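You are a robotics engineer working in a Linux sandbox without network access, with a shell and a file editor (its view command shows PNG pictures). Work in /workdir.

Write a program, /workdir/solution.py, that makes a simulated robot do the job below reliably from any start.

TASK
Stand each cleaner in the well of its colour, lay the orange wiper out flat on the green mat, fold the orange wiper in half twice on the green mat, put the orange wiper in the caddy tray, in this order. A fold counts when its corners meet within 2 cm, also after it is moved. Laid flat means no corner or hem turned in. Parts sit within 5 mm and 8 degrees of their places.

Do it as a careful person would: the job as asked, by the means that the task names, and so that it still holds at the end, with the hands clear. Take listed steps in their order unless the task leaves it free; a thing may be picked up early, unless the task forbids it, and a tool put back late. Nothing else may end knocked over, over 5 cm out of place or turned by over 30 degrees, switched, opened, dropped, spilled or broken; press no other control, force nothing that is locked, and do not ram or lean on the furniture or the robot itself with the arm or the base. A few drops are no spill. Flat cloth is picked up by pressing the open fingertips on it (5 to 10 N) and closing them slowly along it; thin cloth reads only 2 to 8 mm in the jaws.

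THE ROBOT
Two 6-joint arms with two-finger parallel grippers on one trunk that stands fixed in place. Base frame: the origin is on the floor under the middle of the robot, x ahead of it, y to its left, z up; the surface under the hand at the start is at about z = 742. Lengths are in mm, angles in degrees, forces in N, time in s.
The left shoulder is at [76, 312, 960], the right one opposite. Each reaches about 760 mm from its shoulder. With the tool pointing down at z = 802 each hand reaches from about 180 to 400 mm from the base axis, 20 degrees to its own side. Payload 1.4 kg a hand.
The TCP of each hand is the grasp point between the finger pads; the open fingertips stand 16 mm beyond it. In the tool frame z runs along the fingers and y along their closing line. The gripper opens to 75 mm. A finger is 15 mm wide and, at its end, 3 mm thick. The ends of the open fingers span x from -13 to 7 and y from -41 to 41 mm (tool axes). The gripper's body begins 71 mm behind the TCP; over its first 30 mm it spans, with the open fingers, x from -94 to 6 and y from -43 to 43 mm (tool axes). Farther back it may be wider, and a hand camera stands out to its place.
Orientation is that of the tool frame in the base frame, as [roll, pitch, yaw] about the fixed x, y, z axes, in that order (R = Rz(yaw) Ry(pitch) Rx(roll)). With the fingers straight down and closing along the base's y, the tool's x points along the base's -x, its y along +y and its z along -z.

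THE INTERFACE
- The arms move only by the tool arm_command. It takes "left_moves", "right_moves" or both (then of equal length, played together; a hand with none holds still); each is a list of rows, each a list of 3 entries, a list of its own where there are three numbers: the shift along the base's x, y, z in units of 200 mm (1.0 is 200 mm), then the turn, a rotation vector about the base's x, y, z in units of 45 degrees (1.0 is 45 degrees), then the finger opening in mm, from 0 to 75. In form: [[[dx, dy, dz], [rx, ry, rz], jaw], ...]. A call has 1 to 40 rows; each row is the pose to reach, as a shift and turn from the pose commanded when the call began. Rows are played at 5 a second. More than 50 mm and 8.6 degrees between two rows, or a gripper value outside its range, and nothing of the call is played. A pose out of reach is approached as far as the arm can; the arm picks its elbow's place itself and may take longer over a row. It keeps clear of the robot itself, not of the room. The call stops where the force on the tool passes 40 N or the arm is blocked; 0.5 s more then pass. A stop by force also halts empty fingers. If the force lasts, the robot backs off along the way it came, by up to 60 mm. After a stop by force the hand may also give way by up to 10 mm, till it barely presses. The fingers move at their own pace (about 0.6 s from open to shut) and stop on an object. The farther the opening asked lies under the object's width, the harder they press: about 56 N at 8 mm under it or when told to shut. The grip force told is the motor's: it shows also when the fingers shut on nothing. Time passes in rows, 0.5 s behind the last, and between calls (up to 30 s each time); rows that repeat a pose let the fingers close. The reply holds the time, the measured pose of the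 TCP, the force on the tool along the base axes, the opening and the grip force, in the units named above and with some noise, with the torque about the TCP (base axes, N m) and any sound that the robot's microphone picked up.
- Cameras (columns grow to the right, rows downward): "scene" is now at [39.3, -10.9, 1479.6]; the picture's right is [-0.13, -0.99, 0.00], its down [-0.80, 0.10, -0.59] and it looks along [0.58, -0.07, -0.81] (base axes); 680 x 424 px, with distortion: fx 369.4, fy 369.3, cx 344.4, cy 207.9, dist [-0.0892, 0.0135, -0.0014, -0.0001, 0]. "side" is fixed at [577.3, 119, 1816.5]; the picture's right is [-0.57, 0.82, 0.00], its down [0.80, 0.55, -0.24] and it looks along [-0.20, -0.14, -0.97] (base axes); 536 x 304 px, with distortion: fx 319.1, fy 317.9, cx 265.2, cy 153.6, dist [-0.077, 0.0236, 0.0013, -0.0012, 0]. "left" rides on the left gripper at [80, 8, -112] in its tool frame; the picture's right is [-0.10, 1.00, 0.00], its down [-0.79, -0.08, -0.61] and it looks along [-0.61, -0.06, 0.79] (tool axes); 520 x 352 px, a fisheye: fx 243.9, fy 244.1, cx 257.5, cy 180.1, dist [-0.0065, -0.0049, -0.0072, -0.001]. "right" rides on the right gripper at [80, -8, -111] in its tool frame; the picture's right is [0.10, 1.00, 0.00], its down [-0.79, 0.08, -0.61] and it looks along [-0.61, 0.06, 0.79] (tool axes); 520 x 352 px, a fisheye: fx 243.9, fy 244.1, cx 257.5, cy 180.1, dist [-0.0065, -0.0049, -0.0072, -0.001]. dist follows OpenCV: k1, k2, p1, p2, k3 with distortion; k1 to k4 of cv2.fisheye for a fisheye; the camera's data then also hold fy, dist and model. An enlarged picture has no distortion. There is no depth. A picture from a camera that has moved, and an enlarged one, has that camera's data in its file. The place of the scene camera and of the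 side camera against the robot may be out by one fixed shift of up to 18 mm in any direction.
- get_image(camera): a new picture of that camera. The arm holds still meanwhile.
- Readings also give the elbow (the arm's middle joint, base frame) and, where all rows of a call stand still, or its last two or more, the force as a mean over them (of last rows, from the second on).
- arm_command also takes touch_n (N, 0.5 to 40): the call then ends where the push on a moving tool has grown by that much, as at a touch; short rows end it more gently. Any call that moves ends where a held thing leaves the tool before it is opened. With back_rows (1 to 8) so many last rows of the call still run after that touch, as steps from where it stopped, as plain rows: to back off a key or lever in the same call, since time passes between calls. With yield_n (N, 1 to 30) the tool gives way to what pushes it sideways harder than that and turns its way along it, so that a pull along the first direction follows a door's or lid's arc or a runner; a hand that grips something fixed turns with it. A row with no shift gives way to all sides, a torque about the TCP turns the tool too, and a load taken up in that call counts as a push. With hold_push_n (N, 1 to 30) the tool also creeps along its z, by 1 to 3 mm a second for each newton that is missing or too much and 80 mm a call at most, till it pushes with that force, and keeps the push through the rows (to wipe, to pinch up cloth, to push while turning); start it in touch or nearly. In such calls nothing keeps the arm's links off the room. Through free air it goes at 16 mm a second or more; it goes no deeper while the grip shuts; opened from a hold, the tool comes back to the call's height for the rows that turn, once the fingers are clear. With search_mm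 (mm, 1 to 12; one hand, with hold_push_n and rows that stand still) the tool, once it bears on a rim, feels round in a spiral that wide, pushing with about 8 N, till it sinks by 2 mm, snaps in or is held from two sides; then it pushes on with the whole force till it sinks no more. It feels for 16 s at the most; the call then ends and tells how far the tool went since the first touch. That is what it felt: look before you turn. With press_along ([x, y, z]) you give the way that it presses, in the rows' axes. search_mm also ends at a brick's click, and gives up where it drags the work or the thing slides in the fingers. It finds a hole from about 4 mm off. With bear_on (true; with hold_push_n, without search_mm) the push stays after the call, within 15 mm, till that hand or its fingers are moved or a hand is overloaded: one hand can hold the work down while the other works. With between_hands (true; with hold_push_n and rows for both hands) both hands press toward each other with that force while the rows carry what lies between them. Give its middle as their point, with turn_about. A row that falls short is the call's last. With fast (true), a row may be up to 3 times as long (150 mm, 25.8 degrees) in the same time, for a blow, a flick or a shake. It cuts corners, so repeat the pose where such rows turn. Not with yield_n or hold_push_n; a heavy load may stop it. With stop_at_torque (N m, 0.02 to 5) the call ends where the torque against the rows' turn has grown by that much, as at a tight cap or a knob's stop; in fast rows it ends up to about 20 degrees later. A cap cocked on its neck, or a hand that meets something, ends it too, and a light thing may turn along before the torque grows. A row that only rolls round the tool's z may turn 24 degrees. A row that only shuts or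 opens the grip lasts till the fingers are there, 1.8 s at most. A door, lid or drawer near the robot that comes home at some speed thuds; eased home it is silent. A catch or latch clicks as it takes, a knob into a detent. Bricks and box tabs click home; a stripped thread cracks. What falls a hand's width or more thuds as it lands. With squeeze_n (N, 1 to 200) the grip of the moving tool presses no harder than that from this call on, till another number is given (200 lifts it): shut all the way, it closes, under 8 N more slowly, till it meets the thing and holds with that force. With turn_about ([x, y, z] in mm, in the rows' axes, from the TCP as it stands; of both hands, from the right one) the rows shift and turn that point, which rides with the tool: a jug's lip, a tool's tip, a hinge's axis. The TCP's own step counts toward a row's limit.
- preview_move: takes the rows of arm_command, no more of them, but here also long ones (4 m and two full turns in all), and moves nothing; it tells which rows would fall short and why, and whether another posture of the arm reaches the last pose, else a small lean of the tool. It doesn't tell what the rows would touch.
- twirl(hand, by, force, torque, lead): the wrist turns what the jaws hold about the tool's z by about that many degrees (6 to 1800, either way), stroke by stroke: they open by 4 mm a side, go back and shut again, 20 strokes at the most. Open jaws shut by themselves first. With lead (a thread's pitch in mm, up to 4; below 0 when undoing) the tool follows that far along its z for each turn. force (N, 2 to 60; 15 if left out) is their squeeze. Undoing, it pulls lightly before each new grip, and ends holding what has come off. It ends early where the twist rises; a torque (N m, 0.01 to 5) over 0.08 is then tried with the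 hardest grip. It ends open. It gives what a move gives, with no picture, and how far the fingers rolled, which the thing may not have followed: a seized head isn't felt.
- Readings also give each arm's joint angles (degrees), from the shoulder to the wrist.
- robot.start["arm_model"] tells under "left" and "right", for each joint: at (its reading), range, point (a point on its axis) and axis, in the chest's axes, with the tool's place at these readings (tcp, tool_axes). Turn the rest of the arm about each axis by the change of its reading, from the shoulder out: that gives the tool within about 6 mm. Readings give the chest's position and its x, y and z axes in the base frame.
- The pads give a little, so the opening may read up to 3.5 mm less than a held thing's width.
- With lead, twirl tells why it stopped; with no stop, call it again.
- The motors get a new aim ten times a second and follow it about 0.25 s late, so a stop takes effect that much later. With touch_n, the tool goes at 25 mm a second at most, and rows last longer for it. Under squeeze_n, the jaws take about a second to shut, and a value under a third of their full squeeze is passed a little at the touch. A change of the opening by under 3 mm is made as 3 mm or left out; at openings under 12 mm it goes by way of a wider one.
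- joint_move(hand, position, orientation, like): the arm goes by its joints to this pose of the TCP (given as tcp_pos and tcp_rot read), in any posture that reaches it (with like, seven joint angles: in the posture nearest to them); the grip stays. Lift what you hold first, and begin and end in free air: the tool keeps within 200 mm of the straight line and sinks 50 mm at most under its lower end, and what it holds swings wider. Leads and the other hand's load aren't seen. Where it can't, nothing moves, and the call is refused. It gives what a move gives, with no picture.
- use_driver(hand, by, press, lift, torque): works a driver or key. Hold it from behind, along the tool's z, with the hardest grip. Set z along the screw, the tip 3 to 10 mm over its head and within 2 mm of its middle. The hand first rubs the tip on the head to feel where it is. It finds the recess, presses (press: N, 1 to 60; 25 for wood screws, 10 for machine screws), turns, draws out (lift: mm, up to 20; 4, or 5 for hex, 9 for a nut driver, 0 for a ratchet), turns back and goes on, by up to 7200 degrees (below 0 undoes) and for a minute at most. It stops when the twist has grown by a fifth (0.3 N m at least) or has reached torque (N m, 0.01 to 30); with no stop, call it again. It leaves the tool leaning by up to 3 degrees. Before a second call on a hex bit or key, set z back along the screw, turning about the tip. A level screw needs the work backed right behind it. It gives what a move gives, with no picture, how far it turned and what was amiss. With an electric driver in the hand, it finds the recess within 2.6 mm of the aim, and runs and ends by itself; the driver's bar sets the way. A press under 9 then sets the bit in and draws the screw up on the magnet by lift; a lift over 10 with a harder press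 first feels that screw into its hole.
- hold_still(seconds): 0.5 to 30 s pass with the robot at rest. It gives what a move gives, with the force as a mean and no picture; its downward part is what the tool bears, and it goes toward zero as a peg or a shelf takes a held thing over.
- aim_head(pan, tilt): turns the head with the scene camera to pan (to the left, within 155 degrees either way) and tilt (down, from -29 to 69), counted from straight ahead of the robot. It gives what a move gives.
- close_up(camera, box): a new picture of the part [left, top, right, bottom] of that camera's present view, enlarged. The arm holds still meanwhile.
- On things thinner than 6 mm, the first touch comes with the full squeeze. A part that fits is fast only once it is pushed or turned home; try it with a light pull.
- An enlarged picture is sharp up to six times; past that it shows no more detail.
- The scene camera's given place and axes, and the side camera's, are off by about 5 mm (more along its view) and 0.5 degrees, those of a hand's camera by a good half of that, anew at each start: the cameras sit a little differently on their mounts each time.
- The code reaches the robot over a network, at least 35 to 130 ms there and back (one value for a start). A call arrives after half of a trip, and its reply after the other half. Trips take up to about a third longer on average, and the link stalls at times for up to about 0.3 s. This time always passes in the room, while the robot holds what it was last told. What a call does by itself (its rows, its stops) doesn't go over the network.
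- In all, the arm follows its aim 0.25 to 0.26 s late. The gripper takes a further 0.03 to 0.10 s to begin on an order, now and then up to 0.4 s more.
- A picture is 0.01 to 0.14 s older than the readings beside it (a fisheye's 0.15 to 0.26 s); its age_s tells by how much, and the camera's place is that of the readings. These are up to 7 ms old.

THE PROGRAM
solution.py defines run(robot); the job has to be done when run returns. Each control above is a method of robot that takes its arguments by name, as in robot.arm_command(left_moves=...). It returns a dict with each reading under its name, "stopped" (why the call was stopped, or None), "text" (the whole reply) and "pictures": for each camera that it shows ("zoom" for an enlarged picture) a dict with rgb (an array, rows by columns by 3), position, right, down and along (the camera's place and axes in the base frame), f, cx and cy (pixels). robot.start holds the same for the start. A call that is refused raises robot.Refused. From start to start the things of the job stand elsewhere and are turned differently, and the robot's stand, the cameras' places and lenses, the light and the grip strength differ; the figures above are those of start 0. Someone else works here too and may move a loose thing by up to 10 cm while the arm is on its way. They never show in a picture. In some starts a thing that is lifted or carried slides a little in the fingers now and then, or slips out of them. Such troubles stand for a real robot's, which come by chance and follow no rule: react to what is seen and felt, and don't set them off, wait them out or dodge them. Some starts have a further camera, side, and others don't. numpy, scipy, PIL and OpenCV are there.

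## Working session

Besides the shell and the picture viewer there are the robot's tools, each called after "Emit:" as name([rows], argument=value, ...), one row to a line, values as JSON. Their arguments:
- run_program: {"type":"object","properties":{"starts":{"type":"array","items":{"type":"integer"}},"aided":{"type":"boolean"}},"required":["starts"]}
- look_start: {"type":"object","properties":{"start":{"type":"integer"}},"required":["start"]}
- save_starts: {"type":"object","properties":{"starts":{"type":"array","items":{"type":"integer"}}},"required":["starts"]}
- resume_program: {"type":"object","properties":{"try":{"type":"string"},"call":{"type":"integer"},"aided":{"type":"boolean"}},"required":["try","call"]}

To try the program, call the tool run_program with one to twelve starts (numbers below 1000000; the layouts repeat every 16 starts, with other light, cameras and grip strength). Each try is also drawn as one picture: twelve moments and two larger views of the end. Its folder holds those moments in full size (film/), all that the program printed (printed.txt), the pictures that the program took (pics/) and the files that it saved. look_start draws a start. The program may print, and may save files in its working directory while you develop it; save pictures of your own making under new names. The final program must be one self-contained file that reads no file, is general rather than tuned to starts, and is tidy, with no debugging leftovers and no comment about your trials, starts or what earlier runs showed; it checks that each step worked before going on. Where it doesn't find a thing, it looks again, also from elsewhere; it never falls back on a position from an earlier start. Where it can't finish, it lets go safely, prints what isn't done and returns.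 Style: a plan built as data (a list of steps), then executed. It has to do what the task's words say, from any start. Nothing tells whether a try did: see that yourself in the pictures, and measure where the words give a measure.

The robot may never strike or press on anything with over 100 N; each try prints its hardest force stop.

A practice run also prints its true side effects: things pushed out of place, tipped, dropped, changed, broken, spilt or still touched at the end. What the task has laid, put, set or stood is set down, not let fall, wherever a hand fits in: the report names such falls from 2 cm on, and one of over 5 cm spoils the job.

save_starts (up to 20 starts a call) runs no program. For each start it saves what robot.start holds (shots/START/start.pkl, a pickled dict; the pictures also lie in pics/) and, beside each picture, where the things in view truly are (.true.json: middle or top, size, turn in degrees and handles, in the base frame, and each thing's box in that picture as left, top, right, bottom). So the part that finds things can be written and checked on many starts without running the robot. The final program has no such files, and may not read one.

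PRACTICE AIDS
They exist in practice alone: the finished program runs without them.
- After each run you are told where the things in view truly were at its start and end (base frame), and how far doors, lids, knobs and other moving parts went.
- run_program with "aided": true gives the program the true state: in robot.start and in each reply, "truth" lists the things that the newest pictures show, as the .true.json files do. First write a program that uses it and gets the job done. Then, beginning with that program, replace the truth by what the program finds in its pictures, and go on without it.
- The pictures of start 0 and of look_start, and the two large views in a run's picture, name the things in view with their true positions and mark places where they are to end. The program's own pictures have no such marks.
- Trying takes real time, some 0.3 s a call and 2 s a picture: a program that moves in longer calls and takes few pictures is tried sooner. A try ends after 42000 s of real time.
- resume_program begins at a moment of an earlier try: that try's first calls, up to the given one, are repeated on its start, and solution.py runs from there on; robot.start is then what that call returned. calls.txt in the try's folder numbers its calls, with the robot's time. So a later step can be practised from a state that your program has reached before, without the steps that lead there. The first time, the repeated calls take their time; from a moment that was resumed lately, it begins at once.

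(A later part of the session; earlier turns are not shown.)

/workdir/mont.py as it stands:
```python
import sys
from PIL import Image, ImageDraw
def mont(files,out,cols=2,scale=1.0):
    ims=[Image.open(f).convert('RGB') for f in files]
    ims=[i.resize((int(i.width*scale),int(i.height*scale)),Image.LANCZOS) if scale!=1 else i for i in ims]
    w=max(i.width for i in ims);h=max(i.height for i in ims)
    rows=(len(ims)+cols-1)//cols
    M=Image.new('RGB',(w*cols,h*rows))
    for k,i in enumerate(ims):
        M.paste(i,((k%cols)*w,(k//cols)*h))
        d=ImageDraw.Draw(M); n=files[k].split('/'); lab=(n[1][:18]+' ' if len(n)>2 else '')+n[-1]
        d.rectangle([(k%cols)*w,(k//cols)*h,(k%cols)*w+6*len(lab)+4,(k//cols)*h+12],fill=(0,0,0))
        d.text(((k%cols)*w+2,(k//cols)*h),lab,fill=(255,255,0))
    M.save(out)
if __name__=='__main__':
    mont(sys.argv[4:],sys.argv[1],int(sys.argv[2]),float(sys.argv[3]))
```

```bash
cd /workdir && cat src/30_vision.py src/40_bench.py src/60_cloth.py
```

```text
# ------------------------------------------------------------------- seeing

# Hue from, hue to, least saturation and least brightness.
COLOURS = {"mat": (80, 185, 0.12, 0.14), "orange": (15, 36, 0.5, 0.14), "red": (-15, 15, 0.6, 0.14),
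           "blue": (195, 235, 0.45, 0.14), "green": (105, 160, 0.48, 0.14), "yellow": (35.5, 58, 0.52, 0.26)}


def hsv(rgb):
    shape = rgb.shape
    return cv2.cvtColor(np.float32(rgb).reshape(-1, 1, 3) / 255, cv2.COLOR_RGB2HSV).reshape(shape)


def coloured(rgb, colour):
    low, high, saturation, brightness = COLOURS[colour]
    hue, sat, value = np.moveaxis(hsv(rgb), -1, 0)
    return (abs(wrap(hue - (low + high) / 2)) < (high - low) / 2) & (sat > saturation) & (value > brightness)


def mask_of(picture, colour):
    smooth = cv2.GaussianBlur(np.float32(picture.rgb), (0, 0), 0.8)
    return ndimage.binary_opening(coloured(smooth, colour))


def largest(mask):
    labels, count = ndimage.label(mask)
    return labels == 1 + np.argmax(np.bincount(labels.ravel(), minlength=count + 2)[1:])


def outline(mask):
    contours = cv2.findContours(np.uint8(mask), cv2.RETR_EXTERNAL, cv2.CHAIN_APPROX_NONE)[0]
    return max(contours, key=len)[:, 0].astype(float) if contours else np.zeros((0, 2))


def mat_border(picture):
    """Pixels on the line between the mat and the bare table."""
    border = outline(largest(mask_of(picture, "mat")))
    if len(border) < 100:
        return border[:0]
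    normal = leftward(unit(np.roll(border, -3, axis=0) - np.roll(border, 3, axis=0)))
    across = border[:, None] + normal[:, None] * np.arange(-4, 4.1, 0.25)[:, None]
    rgb = sample(picture.rgb, across)
    grey = rgb.mean(axis=-1)
    dark, light = grey[:, :4].mean(axis=1), grey[:, -4:].mean(axis=1)
    good = (light > dark + 35) & (rgb[:, -1, 2] > 0.72 * light) & picture.inside(border, 5)
    share = np.clip((grey - dark[:, None]) / np.maximum(light - dark, 1)[:, None], 0, 1)
    return (border + normal * (4.125 - 0.25 * share.sum(axis=1))[:, None])[good]


def mat_misfit(origin, rays, centre, yaw):
    """By what angle, in mrad, each ray misses the border of the mat."""
    place = strike(origin, rays, MAT_Z)
    offset, axis = place - centre, toward(yaw)
    miss = np.maximum(abs(offset @ axis), abs(offset @ leftward(axis))) - MAT_SIZE / 2
    return 1000 * miss / length(at_height(place, MAT_Z) - origin)


def robust_fit(misses, start, scales, prior=lambda x: (), weight=1.0):
    """Least squares in which misses beyond each of the scales in turn count less and less."""
    def residuals(x, scale):
        miss = misses(x)
        return vec(weight * scale * np.sign(miss) * np.sqrt(np.log1p((miss / scale) ** 2)), prior(x))

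    for scale in scales:
        start = optimize.least_squares(residuals, start, args=(scale,), x_scale="jac", max_nfev=40).x
    return start


def finger_end(brightness, near):
    """The pixel place of the topmost point of the dark finger that ends near this pixel."""
    grid = near + np.stack(np.meshgrid(np.arange(-22, 22.1, 0.25), np.arange(-20, 32.1, 0.25)), axis=-1)
    patch = sample(brightness, grid)
    dark = np.percentile(patch, 6)
    finger = largest(patch < dark + 0.35 * (np.percentile(patch, 55) - dark))
    return grid[finger][:12].mean(axis=0)


# ---------------------------------------------------------------- the bench

class Bench:
    """What is known about the things on the table, and safe ways among them."""

    TILTS = [at_height(tilt * toward(way), 0) for tilt in (0, 5, 10, 15, 21, 28, 35, 42, 50, 58, 66, 75, 85)
             for way in np.arange(0, 360, 20 if tilt else 360)]
    SWIVELS = np.outer((-70, -50, -35, -20, -10, 0, 10, 20, 35, 50, 70), UP)
    BENDS = (turn(TILTS)[:, None] @ turn(SWIVELS)).reshape(-1, 3, 3)
    BEND_COST = np.hypot(length(TILTS)[:, None], 1.3 * length(SWIVELS)).ravel()

    # Other people's things, from the middle of the mat: how far ahead and to the left, half the size, and the top.
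    NEIGHBOURS = {"test box": (315, 890, (150, 400), 850), "contactor": (315, 960, (170, 400), 925),
                  "test chart": (350, 890, (110, 400), 1400), "shirts": (14, -800, (135, 405), 825)}

    def __init__(self, rig):
        self.rig = rig
        self.mat, self.mat_yaw = None, 0.0
        self.things = dict(ROBOT_BODY)

    def on_mat(self, ahead, left):
        axis = toward(self.mat_yaw)
        return self.mat + np.multiply.outer(ahead, axis) + np.multiply.outer(left, leftward(axis))

    def obstacles(self, but=()):
        return [thing for name, thing in self.things.items() if name not in but]

    def cheapest(self, hand, poses, cost, opening, walls=(), gap=12.0):
        """Of an array of poses, the one of least cost that leaves a gap to everything, or None."""
        body = gripper_points(opening)
        order = np.argsort(cost)[:np.isfinite(cost).sum()]
        for part in np.split(order, np.arange(8, len(order), 64)):
            some = Pose(poses.pos[part], poses.rot[part])
            clear = np.minimum(self.rig.arms[hand].clearance(some, body, [*self.obstacles(), *walls]),
                               clearance(some, body[body[:, 2] < -35], [TABLE]))
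            if np.any(clear > gap):
                return Pose(*(field[np.argmax(clear > gap)] for field in some))
        return None

    def aloft(self, hand, tip, rot, room=9.0, walls=(), opening=20, after=None):
        """A pose with the fingertips at a point, turned from rot, and from the pose before, as little as can be."""
        poses = tip_pose(tip, self.BENDS @ rot)
        cost = self.BEND_COST + 15 * np.maximum(room - self.rig.arms[hand].room(poses), 0)
        if after is not None:
            cost = cost + 0.7 * length(turn_between(after.rot, poses.rot))
        cost[cost > cost.min() + 120] = np.inf
        pose = (self.cheapest(hand, poses, cost, opening, walls) or self.cheapest(hand, poses, cost, opening, walls, gap=4)
                or self.cheapest(hand, poses, cost, opening, gap=4))
        if pose is None:
            raise Trouble(f"the {hand} hand has no room at {np.round(tip)}")
        return pose

    def risk(self, arm, poses, body, but):
        """How little room each of an array of poses leaves to the things on the table."""
        return np.maximum(28 - arm.clearance(poses, body, self.obstacles(but)), 0) ** 2

    def way_up(self, hand, pose, height, body, but):
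        """The pose at a height to which a straight way from this pose is the safest, and its risk."""
        arm, rise = self.rig.arms[hand], height - tip_of(pose)[2]
        if rise <= 0:
            return pose, 0.0
        shifts = at_height([back * toward(arm.bearing(pose.pos) + 180 + swerve) for swerve in (0, -45, 45)
                            for back in (0, 30, 60, 100, 140, 190, 240, -40, -80)], rise)
        ways = Pose(pose.pos + shifts[:, None] * np.linspace(0.125, 1, 8)[:, None], pose.rot)
        reached = arm.room(ways).min(axis=1) > min(arm.room(pose), 5) - 1
        if not reached.any():
            return self.aloft(hand, at_height(tip_of(pose), height), pose.rot, 4), 300.0
        risk = (self.risk(arm, Pose(ways.pos[reached], pose.rot), body, but).sum(axis=1)
                + 0.3 * length(shifts[reached, :2]))
        return shifted(pose, shifts[reached][np.argmin(risk)]), risk.min()

    def route(self, hand, goal, load=(), but=()):
        """Waypoints that lead up, across and down to the goal, clear of everything."""
        arm, now = self.rig.arms[hand], self.rig.pose(hand)
        body = np.vstack([gripper_points(60), *load])
        best = np.inf, None
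        for height in range(820, 1011, 20):
            (first, up), (last, down) = (self.way_up(hand, pose, height, body, but) for pose in (now, goal))
            for draw in (0, 35, 70, 115, 170):
                across = arm.swing_to(first, last, draw)
                way = stacked(across[:-1])
                lacks = np.maximum([30 - clearance(way, body, [TABLE]), 5 * (3 - arm.room(way))], 0) ** 2
                risk = 2 * (self.risk(arm, way, body, but).sum() + lacks.sum()) + up + down + height - 820 + draw / 2
                if risk < best[0]:
                    best = risk, [first] + across + [goal]
                if best[0] <= height - 800 + draw / 2:
                    break
            if best[0] <= height - 800:
                break
        return best[1]

    def travel(self, goals, jaws=None):
        """Bring the hands to their goals, one after the other."""
        rig = self.rig
        for hand, goal in goals.items():
            other, things = rig.pose(OTHER[hand]), self.things
            self.things = {**things, **dict(enumerate(rig.arms[OTHER[hand]].limbs(other))),
                           "other hand": Cloud(placed(other, gripper_points(rig.jaw[OTHER[hand]])))}
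            route, self.things = self.route(hand, goal), things
            rig.move({hand: route}, jaws=jaws)

    def park(self, *hands):
        """Raise the hands and draw them aside, out of the scene camera's way."""
        self.travel({hand: Pose(vec(300, 490 * SIDE[hand], 960), tool(0, 0)) for hand in hands})

    def find_mat(self):
        """Turn the head to the mat, find its place and level the scene camera on it."""
        rig = self.rig
        picture = Picture(rig.lenses["scene"])
        for pan in (None, 0, -35, 35):
            if pan is not None:
                rig.call("aim_head", pan=pan, tilt=58)
                picture = rig.look("scene")
            border = mat_border(picture)
            if len(border) > 100:
                break
        else:
            raise Trouble("the green mat is not to be seen")
        rough = np.median(picture.places(border, MAT_Z), axis=0)
        rig.call("aim_head", pan=float(heading(rough + [100, 100])), tilt=58)
        picture = rig.look("scene")
        rays = picture.rays(mat_border(picture))
        centre, _, yaw = cv2.minAreaRect(np.float32(strike(picture.pos, rays, MAT_Z)))

        def misses(x):
            return mat_misfit(picture.pos + UP * x[3], rays @ turn(vec(x[4:], 0)).T, x[:2], x[2])

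        x = robust_fit(misses, vec(centre, wrap(yaw, 90), 0, 0, 0), (20, 1.5), lambda x: vec(x[3] / 30, x[4:] * 3))
        if np.median(abs(misses(x))) > 1.5:
            raise Trouble("the green mat does not have the outline it should")
        self.mat, self.mat_yaw = x[:2], x[2]
        rig.scene_error = Pose(UP * x[3], turn(vec(x[4:], 0)))
        for name, (ahead, left, half, top) in self.NEIGHBOURS.items():
            self.things[name] = Block(self.on_mat(ahead, left), self.mat_yaw, half, TABLE_Z, top)

    def true_arm(self, hand):
        """Find how far a hand lies from its readings, by its camera's views of the mat and of its own fingers."""
        rig, arm, views, brightness = self.rig, self.rig.arms[hand], [], 0
        for swerve, lean, height in ((55, 25, 930), (35, -5, 990), (5, 32, 935), (-10, 0, 930),
                                     (-35, 25, 990), (-60, 0, 950)):
            azimuth = arm.bearing(self.mat) + swerve * SIDE[hand]
            back = min((height - 640) * np.tan(np.radians(lean + 24)) - 90, 160)
            spot = self.mat - back * toward(azimuth)
            spot[0] = np.clip(spot[0], 270 + lean, 450)
            self.travel({hand: self.aloft(hand, at_height(spot, height), tool(azimuth, lean))}, {hand: 75})
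            picture = Picture(rig.call("get_image", camera=hand)["pictures"][hand])
            brightness = np.maximum(brightness, picture.rgb.max(axis=-1))
            border = mat_border(picture)[::3]
            if len(border) > 40:
                views.append((rig.reading(hand), rig.mount(hand, picture), picture.rays(border) @ picture.rot))
        if len(views) < 3:
            raise Trouble(f"the {hand} hand's camera does not show the mat")
        picture.pos, picture.rot = mount = rig.mount(hand, picture)
        ends = np.array([vec(5, side * (rig.width(hand) / 2 + 2.5), 16) for side in (-1, 1)])
        seen = np.array([finger_end(brightness, near) for near in picture.pixels(ends)])
        KEEP('calib_' + hand, dict(views=views, brightness=brightness, picture=picture.__dict__, ends=ends, seen=seen, mat=self.mat, yaw=self.mat_yaw))

        def misses(x):
            arm.errors = Arm.USUAL_ERRORS + x * Arm.ERROR_SPREAD
            cameras = [(arm.camera(read, mount), rays) for read, mount, rays in views]
            return vec(*[mat_misfit(eye.pos, rays @ eye.rot.T, self.mat, self.mat_yaw) for eye, rays in cameras])

        def prior(x):
            errors = x * Arm.ERROR_SPREAD
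            picture.pos, picture.rot = mount.pos + errors[14:], turn(errors[11:14]) @ mount.rot
            return vec(x, (picture.pixels(ends) - seen).ravel() / 0.7)

        x = robust_fit(misses, np.zeros(len(Arm.ERROR_SPREAD)), (60, 15, 4), prior, weight=1 / 12)
        LOG(hand, len(views), 'errors', x, np.median(abs(misses(x))))
        if np.median(abs(misses(x))) > 4:
            raise Trouble(f"the {hand} hand's pictures do not agree with its readings")
        self.park(hand)


# ---------------------------------------------------------------- the wiper

# A pinch: its spot, the wished heading of the closing line and its tolerance, and the opening. With sweep 0 the
# fingers meet at the spot; with 1 the finger that the heading points to stays there and the other comes to it.
Hold = namedtuple("Hold", "spot across play opening sweep roll", defaults=(56, 0, 0))
Stance = namedtuple("Stance", "pose opening shift")


class Outline:
    """The wiper's outline on the table, anticlockwise, a point every 2 mm."""

    def __init__(self, points):
        points = ndimage.gaussian_filter1d(points, 1.0, axis=0, mode="wrap")
        if cv2.contourArea(np.float32(points), True) < 0:
            points = points[::-1]
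        closed = np.vstack([points, points[:1]])
        walked = np.cumsum(vec(0, length(np.diff(closed, axis=0))))
        steps = np.arange(0, walked[-1], 2.0)
        self.points = np.stack([np.interp(steps, walked, closed[:, k]) for k in (0, 1)], axis=-1)
        self.share = cv2.contourArea(np.float32(self.points)) / WIPER_SIZE ** 2
        self.middle = self.points.mean(axis=0)
        self.bend = self.turning(15)

    def __getitem__(self, k):
        return self.points[k % len(self.points)]

    def turning(self, span):
        """By how many degrees the outline turns at each of its points."""
        k = np.arange(len(self.points))
        return wrap(heading(self[k + span] - self[k]) - heading(self[k] - self[k - span]))

    def inward(self, k):
        return unit(leftward(unit(self[k + 18] - self[k]) - unit(self[k - 18] - self[k])))

    def vertex(self, k):
        """Where the two hems that end near point k meet, and the ways in which they leave it."""
        (a, onward), (b, backward) = [self.line(k + way * np.arange(6, 28)) for way in (1, -1)]
        meet = a + onward * ((b - a) @ leftward(backward)) / (onward @ leftward(backward) or 1e-9)
        return (meet if length(meet - self[k]) < 8 else self[k]), onward, backward

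    def line(self, indices):
        points = self[indices]
        way = np.linalg.svd(points - points.mean(axis=0))[2][0]
        return points.mean(axis=0), way * np.sign(way @ (points[-1] - points[0]))

    def corners(self):
        """The places where the outline comes to a point, each with how far it is from a clean right angle."""
        peaks = (self.bend == ndimage.maximum_filter1d(self.bend, 25, mode="wrap")) & (self.bend > 45)
        flaw = 0.6 * abs(self.bend - 90) + 0.7 * np.maximum(65 - self.turning(5), 0)
        return [(k, flaw[k]) for k in np.flatnonzero(peaks)]

    def straight_from(self, k, way):
        """The far end of the nearly straight stretch that runs from point k one way, and its worth."""
        best = (-np.inf, k)
        for count in range(40, 175):
            end = (k + way * count) % len(self.points)
            chord = self[end] - self[k]
            bulge = abs((self[k + way * np.arange(count)] - self[k]) @ leftward(unit(chord))).max()
            if length(chord) > WIPER_SIZE + 12 or bulge > 36:
                break
            best = max(best, (length(chord) - 4 * bulge + 0.6 * min(self.bend[end], 90), end))
        return best[::-1]


class Wiper:
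    """Handling of the orange wiper."""

    def __init__(self, bench):
        self.bench, self.rig = bench, bench.rig
        self.last_held = []

    def outline(self, tag="outline"):
        area = at_height(self.bench.on_mat(vec(-215, -215, 260, 260), vec(-380, 260, -380, 260)), MAT_Z)
        picture = self.rig.look_at("scene", area)
        points = picture.places(outline(largest(mask_of(picture, "orange"))), MAT_Z + 3)
        if len(points) < 40:
            raise Trouble("the wiper is not to be seen")
        shape = Outline(points)
        SEEN(self, picture, tag, shape.points)
        return shape

    def stance(self, hand, hold, walls=()):
        """The way, nearest to the one wished for, to set both fingertips on the table; or None."""
        azimuths, leans = (grid.ravel() for grid in np.meshgrid(np.arange(-180, 180, 5.0), np.arange(-40, 61, 5.0)))
        off = wrap(azimuths + 90 - hold.across, 180)
        centres = hold.spot - hold.sweep * hold.opening / 2 * toward(hold.across + off)
        rolls = turn(at_height(-hold.roll * leftward(toward(hold.across + off)), 0))
        poses = tip_pose(at_height(centres, MAT_Z + 2), rolls @ tool(azimuths, leans))
        room = self.rig.arms[hand].room(poses)
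        cost = (abs(off) * 10 / hold.play + 1.5 * np.maximum(abs(off) - hold.play, 0) + 0.5 * abs(leans)
                + 0.1 * abs(azimuths + 45 * SIDE[hand]) + 3 * np.maximum(12 - room, 0))
        pose = self.bench.cheapest(hand, poses, np.where(room > 4, cost, np.inf), hold.opening, walls)
        return pose and Stance(pose, hold.opening, at_height(hold.spot - tip_of(pose)[:2], 0))

    def stances(self, holds):
        walls = walls_between({hand: hold.spot for hand, hold in holds.items()})
        found = {hand: self.stance(hand, hold, walls[hand]) for hand, hold in holds.items()}
        return found if all(found.values()) else None

    def pinch(self, stances, watch=lambda: 0):
        """Press the open fingertips on the cloth, shut them and lift a little; tell which hands have cloth."""
        rig = self.rig
        self.bench.travel({hand: shifted(stance.pose, 26 * UP) for hand, stance in stances.items()},
                          {hand: stance.opening for hand, stance in stances.items()})
        rig.settle({hand: shifted(stance.pose, 13 * UP) for hand, stance in stances.items()}, within=1.5)
        rig.stand({hand: [stance.opening] * 8 for hand, stance in stances.items()}, hold_push_n=6, press_along=[0, 0, -1])
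        for hand in stances: HAND(hand, f'down {tip_of(stances[hand].pose)}')
        watch()
        for _ in range(3):
            jaws = {hand: vec(np.linspace(max(rig.width(hand), 7), 7, 7), 0, 0, 0) for hand in stances}
            tracks = {hand: [shifted(rig.reading(hand), stance.shift * (jaws[hand][0] - jaw) / stance.opening)
                             for jaw in jaws[hand]] for hand, stance in stances.items()}
            if not rig.play(tracks, jaws, hold_push_n=6, press_along=[0, 0, -1]):
                break
        for hand in stances: HAND(hand, 'shut')
        watch()
        rig.try_move({hand: shifted(rig.pose(hand), 30 * UP) for hand in stances}, step=15)
        for hand in stances: HAND(hand, 'up')
        return self.holding(stances)

    def holding(self, hands=HANDS):
        return [hand for hand in hands if self.rig.jaw[hand] == 0 and self.rig.width(hand) > 1.0]

    def carry(self, paths, azimuths=None, step=36):
        """Lead the fingertips along their paths, turning the hands to these azimuths on the first leg."""
        rig = self.rig
        first = {hand: heading(-leftward(rig.pose(hand).rot[:2, 1])) for hand in paths}
        last = {**first, **(azimuths or {})}
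        points = {hand: np.vstack([rig.tip(hand), *path]) for hand, path in paths.items()}
        routes = {hand: [] for hand in paths}
        for leg in range(len(next(iter(paths.values())))):
            count = int(max(length(way[leg + 1] - way[leg]) for way in points.values()) / 70) + 1
            for share in np.arange(1, count + 1) / count:
                tips = {hand: way[leg] + share * (way[leg + 1] - way[leg]) for hand, way in points.items()}
                for hand, walls in walls_between(tips).items():
                    azimuth = last[hand] if leg else first[hand] + share * (last[hand] - first[hand])
                    routes[hand].append(self.bench.aloft(hand, tips[hand], tool(azimuth, 0), walls=walls, opening=4,
                                                         after=(routes[hand] or [rig.pose(hand)])[-1]))
        rig.move(routes, step)

    def let_go(self, hands, opening=40):
        self.last_held = [self.rig.tip(hand)[:2] for hand in hands]
        self.rig.stand(dict.fromkeys(hands, [opening / 2, opening]))
        self.bench.park(*hands)

    def stretch(self):
        """Draw the hands apart till the cloth between them is taut; tell how far apart they are then."""
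        rig = self.rig
        for rows in (8, 20, 20):
            before = rig.tip("right")
            rig.stand({"right": [0] * rows}, hold_push_n=3, press_along=unit(at_height(before - rig.tip("left"), 0)).tolist())
            gap = length(rig.tip("right") - rig.tip("left"))
            LOG('stretch', length(rig.tip("right") - before), 'gap', gap)
            if length(rig.tip("right") - before) < 2.2 * rows or gap > 380 or len(self.holding()) < 2:
                break
        return gap
```

```bash
cd /workdir && cat dev/expL.py dev/cfg.py dev/setup.py dev/devtools.py dev/last.sh; cat /tmp/dry/k.py; cat dev/fake.py
```

```text
def TC(bench): return np.array(TRUTH('orange wiper')['own_corners']) + vec(bench.mat - TRUTH('green mat')['top'][:2], 0)
def DIST(tag, bench):
    c = TC(bench); LOG(tag, 'C', c.round().astype(int).tolist(), 'd', [int(length(c[i] - c[j])) for i, j in ((0, 1), (1, 2), (2, 3), (3, 0), (0, 2), (1, 3))], 'top', TRUTH('orange wiper')['top_z'])

def quad(shape):
    """corners anticlockwise: near right, far right, far left, near left"""
    yaw = wrap(cv2.minAreaRect(np.float32(shape.points))[2], 90)
    normals = toward(yaw + vec(180, 270, 0, 90)); out = shape.points @ normals.T
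    side = np.argmax(out - out.max(axis=0), axis=1); lines = []
    for k in range(4):
        p = shape.points[side == k]; t = p @ leftward(normals[k]); p = p[abs(t - (t.max() + t.min()) / 2) < 0.42 * np.ptp(t)]
        vx, vy, x, y = cv2.fitLine(np.float32(p), cv2.DIST_L1, 0, .01, .01).ravel(); n = vec(-vy, vx); lines.append((n, n @ vec(x, y)))
    return np.array([np.linalg.solve([lines[k][0], lines[(k + 1) % 4][0]], [lines[k][1], lines[(k + 1) % 4][1]]) for k in range(4)])



def lead(w, legs, step=30):
    """legs: list of {hand: (tip, wished rot)}"""
    rig = w.rig; routes = {h: [] for h in legs[0]}
    last = {h: Pose(rig.tip(h), rig.pose(h).rot) for h in routes}
    for leg in legs:
        leg = {h: Pose(*p) for h, p in leg.items()}
        count = 1 + int(max(max(length(leg[h].pos - last[h].pos) / 70, length(turn_between(last[h].rot, leg[h].rot)) / 20) for h in leg))
        for share in np.arange(1, count + 1) / count:
            now = {h: between(last[h], leg[h], share) for h in leg}; limbs = []
            walls = walls_between({h: p.pos for h, p in now.items()})
            for h in sorted(now, key=lambda h: -now[h].pos[0]):
                routes[h].append(w.bench.aloft(h, now[h].pos, now[h].rot, walls=walls[h] + limbs, opening=4, after=(routes[h] or [rig.pose(h)])[-1]))
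                limbs = rig.arms[h].limbs(routes[h][-1])
        last = leg
    rig.move(routes, step)

def peek(w, hand, tag='mid'):
    rig, bench = w.rig, w.bench
    SHOT(rig.look(hand), tag); DIST(tag, bench)

def hang_and_lay(w, middle, way, tilt=35, low=14, early=0, first=None, gap=None, flap=125):
    rig, bench = w.rig, w.bench; tips = {h: rig.tip(h)[:2] for h in HANDS}; mid = (tips['left'] + tips['right']) / 2
    if gap: tips = {h: mid + gap / 2 * unit(tips[h] - mid) for h in HANDS}
    swivel = wrap(heading(way) + 90 - heading(tips['left'] - tips['right']) - 30, 180) + 30; LOG('swivel', swivel)
    def spun(share): return {h: (turn(share * swivel * UP) @ vec(tips[h] - mid, 0))[:2] for h in tips}
    ends = {h: middle + p for h, p in spun(1).items()}; first = first or {h: rig.pose(h).rot for h in ends}; rots = {h: turn(swivel * UP) @ first[h] for h in ends}
    def rot(h, t): return turn(vec(t * leftward(way), 0)) @ rots[h]
    def leg(back, z, t): return {h: (at_height(ends[h] - back * way, MAT_Z + z), rot(h, t)) for h in ends}
    lead(w, [{h: (at_height(tips[h], MAT_Z + z), first[h]) for h in ends} for z in (70, 160)], 22)
    for h in ends: HAND(h, 'lifted')
    lead(w, [{h: (at_height(mid + k * (middle - 195 * way - mid) + spun(k)[h], MAT_Z + 160), turn(vec(k * early * leftward(way), 0)) @ turn(k * swivel * UP) @ first[h]) for h in ends} for k in (.25, .5, .75, 1)] + [leg(195, flap + 14, early)], 24); peek(w, list(ends)[-1], 'hang')
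    lead(w, [leg(145, flap - 16, max(early, 0.2 * tilt)), leg(90, flap - 60, max(early, .6 * tilt)), leg(35, low + 8, tilt), leg(0, low, tilt)], 22); peek(w, list(ends)[-1], 'end')
    for h in ends: HAND(h, 'end')
    rig.stand(dict.fromkeys(ends, [15, 30]))
    lead(w, [{h: (at_height(ends[h] + 25 * way, MAT_Z + 60), rig.pose(h).rot) for h in ends}], 25)
    bench.park(*ends)

def on_corner(spot, azimuth, lean, opening):
    rot = tool(azimuth, lean)
    return Stance(Pose(at_height(spot, MAT_Z + 2) - rot @ vec(6, 0, 16), rot), opening, np.zeros(3))

def run2(robot):
    rig, bench, w = restore(robot, FOLDER)
    for name, (ahead, left, half, top) in bench.NEIGHBOURS.items(): bench.things[name] = Block(bench.on_mat(ahead, left), 0, half, TABLE_Z, top)
    for c in CLEANERS: bench.things['seat ' + c.name] = Post(bench.on_mat(64, 327 + c.seat), c.radius, 744 + c.height)
    bench.things.pop('caddy')
    for name, (ahead, left, half, top) in Caddy.PARTS.items(): bench.things[name] = Block(bench.on_mat(64 + ahead, 327 + left), 0, half, TABLE_Z, top)
    if STAGE <= 1:
        q = quad(w.outline('flat')); LOG('quad', q.round(1).tolist()); DIST('flat', bench)
        a, b = (q[0] + q[1]) / 2, (q[2] + q[3]) / 2; u = unit(b - a); v = leftward(u)
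        st = {h: Stance(tip_pose(at_height(p + OFF * v, MAT_Z + 2), tool(heading(-u), l)), 52, np.zeros(3)) for h, p, l in (('right', a + 10 * u, 0), ('left', b - 10 * u, 5))}
        LOG('held', w.pinch(st))
        hang_and_lay(w, vec(384, min(-140, bench.mat[1] + 70)) + 73 * toward(72), toward(72), early=20)
    if STAGE <= 2:
        q = quad(w.outline('half')); LOG('quad', q.round(1).tolist()); DIST('half', bench)
        a, b = (q[0] + q[1]) / 2, (q[2] + q[3]) / 2; u = unit(b - a); LOG('width', length(b - a))
        spots = dict(left=b - EDGE * u, right=a + INSET * u)
        st = {h: on_corner(spots[h], heading(u) + (180 if h == 'left' else 0), LEAN[h], 54) for h in HANDS}
        def see(tag): HAND('right', tag); SHOT(rig.look_at('right', at_height(a + vec(-70, 0, 70)[:, None] * leftward(u) + vec(-20, 30, 0)[:, None] * u, MAT_Z + vec(0, 30, 0))), tag); DIST(tag, bench)
        bench.travel({'right': shifted(st['right'].pose, 24 * UP)}, {'right': 56}); rig.settle({'right': shifted(st['right'].pose, 11 * UP)})
        rig.stand({'right': [56] * 8}, hold_push_n=6, press_along=[0, 0, -1], bear_on=True)
        if not w.pinch({'left': st['left']}): raise Trouble('miss')
        see('pinned')
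        goal = {'left': shifted(on_corner(spots['left'] - 6 * u, heading(-u), 32, 0).pose, LIFT * UP), 'right': shifted(on_corner(spots['right'], heading(u), 26, 0).pose, 9 * UP)}
        rig.move({'right': shifted(st['right'].pose, 11 * UP)}); rig.move(goal, step=10); rig.settle(goal); see('ridge')
        rig.stand({'right': [0, 0]}); see('shut')
        hang_and_lay(w, vec(285, min(-100, bench.mat[1] + 110)), toward(WAY), tilt=25, first=dict(left=tool(heading(-u), 26), right=tool(heading(u), 42)), gap=length(rig.tip('left') - rig.tip('right')) - 2)
    q = quad(w.outline('quarter')); LOG('quad', q.round().tolist()); DIST('quarter', bench)
    if STAGE == 3:
        tray = bench.on_mat(-66, 325); b = (q[3] + q[0]) / 2; u = leftward(unit(q[0] - q[3]))
        w.pinch({'left': on_corner(b, heading(u), 4, 50)}, watch=lambda: peek(w, 'left', 'pinch'))
        rim = tray[1] - 96; legs = [(b, 22, heading(u)), (vec(tray[0], rim - 45), 45, -75), (vec(tray[0], rim + 60), 48, -90), (vec(tray[0], rim + 130), 30, -90), (vec(tray[0], rim + 166), 14, -90)]
        for p, z, az in legs:
            lead(w, [{'left': (at_height(p, MAT_Z + z), tool(az, 12))}], 16); peek(w, 'left', 'drag')
        rig.stand({'left': vec([0] * 6, np.linspace(8, 44, 6))}, hold_push_n=3, press_along=[0, 0, -1]); peek(w, 'left', 'open')
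        rig.move({'left': shifted(rig.pose('left'), 50 * UP)}, step=20); bench.park('left')
        SHOT(rig.look_at('scene', at_height(tray + vec(-130, 130)[:, None], 750)), 'tray'); DIST('tray', bench)
FOLDER='/workdir/runs/013_start8'; STAGE=2; OFF=-2; INSET=13; EDGE=4; LEAN=dict(left=18,right=37); LIFT=62; WAY=155

def setup(robot):
    rig = Rig(robot); bench = Bench(rig); w = Wiper(bench)
    if 'green mat' not in _DEV.get('truth', {}):
        for t in robot.start.get('truth', []): _DEV.setdefault('truth', {})[t['name']] = t
    bench.park(*HANDS); bench.find_mat(); LOG('mat', bench.mat, bench.mat_yaw, rig.scene_error.pos, TRUTH('green mat')['top'])
    d = bench.mat - TRUTH('green mat')['top'][:2]
    bench.things.update(caddy=Block(bench.on_mat(-35, 325), 0, (131, 100), 740, 778), pen=Post(bench.on_mat(65, 250), 10, 854), shirt=Post(bench.on_mat(14, -521), 125, 820))
    for n in ('contact cleaner can', 'alcohol bottle', 'swab tube', 'grease pen'):
        t = TRUTH(n)
        if t: bench.things[n] = Post(vec(t['centre'][:2]) + d, t['size'][0] / 2, t['foot_top_z'][1])
    for h in HANDS: bench.true_arm(h)
    save(rig, bench)
    return rig, bench, w

def save(rig, bench):
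    _pickle.dump(dict(errors={h: rig.arms[h].errors for h in HANDS}, scene=tuple(rig.scene_error), mat=bench.mat, yaw=bench.mat_yaw, things={k: (type(v).__name__, tuple(v)) for k, v in bench.things.items()}, truth=_DEV['truth']), open('state.pkl', 'wb'))

def restore(robot, folder):
    for cam in ('scene', 'left', 'right'):
        r = robot.get_image(camera=cam); robot.start.setdefault('pictures', {})[cam] = r['pictures'][cam]
        robot.start.update({k: v for k, v in r.items() if k != 'pictures'})
    rig = Rig(robot); bench = Bench(rig); w = Wiper(bench); s = _pickle.load(open(folder + '/state.pkl', 'rb'))
    for h in HANDS: rig.arms[h].errors = s['errors'][h]
    rig.scene_error = Pose(*s['scene']); bench.mat, bench.mat_yaw = s['mat'], s['yaw']; _DEV['truth'] = s['truth']; _DEV['rig'] = rig
    bench.things = {k: globals()[n](*v) for k, (n, v) in s['things'].items()}
    return rig, bench, w

def run(robot):
    try: run2(robot)
    except Trouble as e:
        LOG('TROUBLE', e)
        for h in HANDS: HAND(h, 'end')
    except Exception:
        import traceback; LOG('CRASH', traceback.format_exc()); print('CRASH')


# ================================================================ DEV ONLY
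import pickle as _pickle, time as _time, os as _os
from PIL import Image as _Image
np.set_printoptions(precision=1, suppress=True, linewidth=200)
_DEV = dict(n=0, rig=None, t0=_time.time(), pics=0)
def LOG(*a):
    rig = _DEV['rig']
    with open('dev.log', 'a') as f:
        print(f"[{_DEV['n']} t{rig.state['t']:.0f}]" if rig else '', *[round(float(x), 1) if isinstance(x, (float, np.floating)) else x for x in a], file=f)
def TRUTH(name):
    return _DEV.setdefault('truth', {}).get(name)
def CLOTH(tag=''):
    t = TRUTH('orange wiper')
    if t: LOG(tag, 'CLOTH', np.array(t['own_corners']).astype(int).tolist(), 'top', t['top_z'], 'open', str(t['lies_open']))
    return t
def HAND(h, tag=''):
    rig = _DEV['rig']; s = rig.state
    LOG(tag, h, 'tip', rig.tip(h), 'az', heading(-leftward(rig.pose(h).rot[:2, 1])), 'lean', np.degrees(np.arcsin(-rig.pose(h).rot[2, 0])), 'F', s[h + '_ft_force'], 'w', s[h + '_width'], s[h + '_gripper_force'])
def SHOT(pic, tag, marks=(), lines=(), extra=None):
    _os.makedirs('my', exist_ok=True); _DEV['pics'] += 1
    name = f"my/{_DEV['pics']:03d}_{tag}"
    im = np.ascontiguousarray(pic.rgb.copy())
    for l in lines:
        cv2.polylines(im, [np.int32(pic.pixels(l).round())], False, (0, 255, 255), 1)
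    for m in marks:
        cv2.drawMarker(im, tuple(int(v) for v in pic.pixels(np.asarray(m, float)).round()), (0, 0, 255), cv2.MARKER_CROSS, 9, 1)
    _Image.fromarray(im).save(name + '.jpg', quality=88)
    rig = _DEV['rig']
    _pickle.dump(dict(pic={k: v for k, v in pic.__dict__.items() if k != 'rgb'}, png=cv2.imencode('.png', pic.rgb)[1], truth=dict(_DEV.get('truth', {})), n=_DEV['n'],
                      poses={h: tuple(rig.pose(h)) for h in HANDS}, widths={h: rig.width(h) for h in HANDS}, extra=_plain(extra)), open(name + '.pkl', 'wb'))
def SEEN(w, picture, tag, border):
    t = TRUTH('orange wiper'); m = TRUTH('green mat')
    d = vec(w.bench.mat - m['top'][:2], 0) if m else 0
    SHOT(picture, tag, marks=[vec(c) + d for c in t['own_corners']] if t else [], extra=dict(border=border, mat=w.bench.mat, yaw=w.bench.mat_yaw))
    if t: LOG(tag, 'corners', (np.array(t['own_corners']) + d).round().astype(int).tolist(), 'top', t['top_z'], 'open', str(t['lies_open']), 'area', str(round(cv2.contourArea(np.float32(border)) / 9e4, 2)))
def _plain(x):
    if isinstance(x, dict): return {k: _plain(v) for k, v in x.items()}
    if isinstance(x, (list, tuple)): return [_plain(v) for v in x]
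    if isinstance(x, Picture): return _plain(x.__dict__)
    return x
def KEEP(name, data): _pickle.dump(_plain(data), open(name + '.pkl', 'wb'))
START = int(_os.getcwd().split('start')[-1].split('_')[0]) if 'start' in _os.getcwd() else 0
_call = Rig.call
def _devcall(self, control, **k):
    _DEV['rig'] = self
    for t in self.state.get('truth', []): _DEV.setdefault('truth', {})[t['name']] = t
    r = _call(self, control, **k); _DEV['n'] += 1
    for t in r.get('truth', []): _DEV.setdefault('truth', {})[t['name']] = t
    if r.get('stopped'): LOG('  stop:', r['stopped'][:150])
    known = ('t:', 'left_', 'right_', 'left joints allow', 'right joints allow', 'chest', 'head pan', 'taken', 'stopped')
    odd = [l for l in r['text'].split('\n') if l and not l.startswith(known) and 'it has an f' not in l]
    if odd: LOG('  text:', ' | '.join(odd)[:300])
    return r
Rig.call = _devcall
def MARK(spots):
    import glob
    f = sorted(glob.glob('my/*.pkl'))[-1]; d = _pickle.load(open(f, 'rb')); d['extra']['spots'] = [np.array(s) for s in spots]; _pickle.dump(d, open(f, 'wb'))
def ERR(bench, cleaner, rod):
    t = TRUTH(cleaner.name); m = TRUTH('green mat')
    if not (t and m and rod): return ''
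    return f"err {rod.top + rod.axis * cleaner.height / 2 - t['centre'] - vec(bench.mat - m['top'][:2], 0)} tilt {t['tilt']}"
#!/bin/bash
cd /workdir; R=$(ls -d runs/* | tail -1); echo $R; cut -c1-170 $R/dev.log | grep -v " up \| corners"; rm -f v/m.png; python mont.py v/m.png ${1:-4} ${2:-0.6} $R/my/*.jpg
import sys,time; sys.path[:0]=['/workdir','/workdir/dev']
import solution as S, numpy as np, os
from fake import Fake
from solution import *
if os.path.exists('dev.log'): os.remove('dev.log')
S.MARK=lambda *a:0; S.SHOT=lambda *a,**k:0; S.DIST=lambda *a:0; S.HAND=lambda *a:0
for st,mat in ((8,(360,-95)),(2,(410,-245)),(1,(360,-245)),(11,(360,-45)),(14,(410,-95))):
    r=Fake(st); rig=Rig(r); bench=Bench(rig); bench.mat=vec(mat); w=Wiper(bench); S._DEV['rig']=rig
    bench.things.update(caddy=Block(bench.on_mat(-35, 325), 0, (131, 100), 740, 778))
    P={h:rig.pose(h) for h in HANDS}; J={h:75 for h in HANDS}; worst=[99,99,99,99]
    def check(h,p,R,j):
        P[h]=rig.arms[h].true(Pose(p,R)); J[h]=j; room=rig.arms[h].room(P[h]); c=rig.arms[h].clearance(P[h],gripper_points(j),bench.obstacles())
        g=KDTree(placed(P[OTHER[h]],gripper_points(J[OTHER[h]]))).query(placed(P[h],gripper_points(j)))[0].min()
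        l=rig.arms[h].clearance(P[h],gripper_points(j),rig.arms[OTHER[h]].limbs(P[OTHER[h]])); worst[:]=np.minimum(worst,[room,c,g,l])
    r.check=check
    def arm_command(_f=r.arm_command,**k):
        if 'left_moves' in k and 'right_moves' in k:
            r.check=None; p0={h:rig.reading(h) for h in HANDS}; out=_f(**k); r.check=check
            for rows in zip(k['left_moves'],k['right_moves']):
                for h,(d,t,j) in zip(HANDS,rows): P[h]=rig.arms[h].true(Pose(p0[h].pos+200*vec(d),turn(45*vec(t))@p0[h].rot)); J[h]=j
                for h,(d,t,j) in zip(HANDS,rows): check(h,p0[h].pos+200*vec(d),turn(45*vec(t))@p0[h].rot,j)
            return out
        return _f(**k)
    r.arm_command=arm_command
    S.restore=lambda *a:(rig,bench,w)
    def poly(pts):
        pts=np.array(pts,float); return Outline(np.vstack([np.linspace(a,b,int(length(b-a)/2),endpoint=False) for a,b in zip(pts,np.roll(pts,-1,0))]))
    def rect(x0,x1,y0,y1): return poly([(x0,y0),(x1,y0),(x1,y1),(x0,y1)])
    def ol(tag):
        print('  ',tag,round(r.s['t']),'room/clear/gap',np.round(worst)); worst[:]=[99,99,99,99]
        y=np.clip(-130,mat[1]-42,mat[1]+42); x0=190 if st==8 else 245
        return dict(flat=rect(x0,x0+296,y-148,y+148),half=poly([vec(384,min(-140,mat[1]+70))+a*146*toward(-18)+b*75*toward(72) for a,b in ((-1,-1),(1,-1),(1,1),(-1,1))]),quarter=poly([vec(285,min(-100,mat[1]+110))+(a*72+58)*toward(-25)+b*73*toward(65) for a,b in ((-1,-1),(1,-1),(1,1),(-1,1))]))[tag]
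    w.outline=ol
    t=time.time(); bench.park(*HANDS); print(mat)
    try: run2(r)
    except Trouble as e: print(e)
    print(np.round(worst),time.time()-t)
"""kinematic dry run of solution.py with a fake robot (no vision)"""
import sys,pickle,numpy as np,os
from scipy.spatial.transform import Rotation as Rt
class Fake:
    class Refused(Exception): pass
    def __init__(s,start): 
        s.start=pickle.load(open(f'/workdir/shots/{start}/start.pkl','rb')); s.s={k:v for k,v in s.start.items() if k!='pictures'}; s.check=None
    def arm_command(s,**k):
        for h in ('left','right'):
            rows=k.get(h+'_moves')
            if not rows: continue
            p0=np.array(s.s[h+'_tcp_pos']); R0=Rt.from_euler('xyz',s.s[h+'_tcp_rot'],degrees=True); p,R=p0,R0
            for d,r,j in rows:
                pn=p0+200*np.array(d); Rn=Rt.from_rotvec(45*np.array(r),degrees=True)*R0
                if np.linalg.norm(pn-p)>50 or np.degrees((Rn*R.inv()).magnitude())>8.6: raise s.Refused('step')
                p,R=pn,Rn
                if s.check: s.check(h,p,R.as_matrix(),j)
            s.s[h+'_tcp_pos']=list(p); s.s[h+'_tcp_rot']=list(R.as_euler('xyz',degrees=True)); s.s[h+'_width']=max(j,2)
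        s.s['t']+=.5+len(rows or k.get('left_moves'))/5
        return dict(s.s,stopped=None,text='')
    def __getattr__(s,n): return lambda **k: dict(s.s,stopped=None,text='',pictures=dict(s.start['pictures'],zoom=s.start['pictures']['scene']))
```

```bash
cd /workdir && ls runs/032_start8/my/*.jpg | xargs -n1 basename | tr '\n' ' '; cut -c1-170 runs/032_start8/dev.log | grep -v " up \| corners"; python mont.py v/m.png 5 0.62 runs/032_start8/my/*.jpg
```

```text
001_half.jpg 002_l55.jpg 003_l55.jpg 004_l75.jpg 005_l75.jpg 006_l95.jpg 007_l95.jpg 008_half.jpg 009_shut.jpg 010_up60.jpg 011_hang.jpg 012_end.jpg 013_quarter.jpg [1 t326] quad [[219.8, -150.2], [493.8, -249.0], [544.8, -115.2], [270.3, -15.1]]
[1 t326] half C [[497, -248, 746], [222, -148, 751], [220, -144, 753], [498, -243, 758]] d [292, 4, 295, 13, 295, 291] top 758.0
[1 t326] width 143.7
[7 t340] down [406.1 -69.  747.8] left tip [406.3 -68.5 743.8] az -110.7 lean 18.1 F [-1.8, 2.4, 7.6] w 54.0 0.5
[8 t342]   stop: stopped in row 4 (left hand): the held thing left the tool; the commanded pose is now the measured one
[9 t346] shut left tip [406.5 -70.9 742.9] az -110.3 lean 18.5 F [-2.5, 3.2, 6.4] w 2.3 55.7
[11 t349] l55 right tip [ 363.4 -180.9  755.3] az 69.4 lean 35.7 F [-0.5, -0.1, 0.7] w 56.2 0.0
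[12 t349] l55 C [[487, -219, 743], [241, -133, 755], [242, -129, 755], [486, -214, 758]] d [260, 4, 258, 15, 261, 258] top 826.0
[14 t350] l75 right tip [ 363.4 -180.9  755.2] az 69.4 lean 35.7 F [0.3, 0.3, 0.6] w 56.2 0.0
[15 t350] l75 C [[483, -213, 743], [249, -131, 755], [250, -127, 755], [482, -208, 757]] d [248, 4, 245, 14, 248, 245] top 846.0
[17 t351] l95 right tip [ 363.4 -180.9  755.3] az 69.4 lean 35.7 F [0.2, 0.6, 0.3] w 56.2 0.0
[18 t351] l95 C [[474, -202, 743], [264, -129, 756], [264, -125, 756], [472, -197, 756]] d [222, 3, 220, 14, 224, 218] top 866.0
[20 t352] half right tip [ 363.4 -180.9  755.3] az 69.4 lean 35.7 F [-0.4, -1.1, -0.2] w 30.0 0.1
[21 t352] half C [[474, -201, 743], [268, -131, 757], [268, -127, 757], [472, -197, 756]] d [218, 3, 215, 13, 219, 214] top 866.0
[22 t358] shut right tip [ 363.3 -180.8  755.3] az 69.4 lean 35.7 F [0.6, -0.7, -0.5] w 3.8 19.6
[23 t358] shut C [[455, -204, 743], [279, -138, 758], [279, -135, 757], [454, -199, 757]] d [188, 3, 186, 14, 189, 185] top 866.0
[24 t360] up60 right tip [ 363.1 -182.2  807.5] az 69.3 lean 35.8 F [0.9, 0.8, -2.9] w 3.8 19.2
[25 t360] up60 C [[419, -204, 743], [315, -168, 745], [313, -164, 745], [418, -205, 751]] d [110, 4, 112, 8, 113, 109] top 862.0
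[25 t360] swivel 3.0
[26 t362] lifted left tip [406.2 -72.3 904.6] az -110.7 lean 34.0 F [3.8, -3.6, 1.2] w 2.3 55.9
[26 t362] lifted right tip [ 363.5 -181.5  906.9] az 69.4 lean 35.9 F [1.3, 1.0, -1.7] w 3.8 19.0
[28 t365] hang C [[462, -196, 806], [472, -180, 814], [453, -193, 817], [460, -215, 819]] d [20, 23, 23, 23, 14, 37] top 951.0
[30 t368] end C [[363, -173, 748], [351, -166, 752], [344, -161, 759], [333, -210, 743]] d [14, 11, 52, 47, 25, 48] top 810.0
[30 t368] end left tip [304.3 -43.7 755.2] az -100.5 lean 32.7 F [0.9, -1.7, -0.9] w 2.3 56.7
[30 t368] end right tip [ 270.6 -156.1  755.7] az 73.3 lean 33.3 F [-2.1, 0.5, 0.9] w 3.8 19.1
[36 t382] quad [[239.0, -118.0], [343.0, -222.0], [418.0, -99.0], [297.0, -32.0]]
[36 t382] quarter C [[363, -172, 749], [350, -167, 752], [343, -163, 758], [335, -213, 743]] d [14, 10, 52, 50, 23, 49] top 783.0
```

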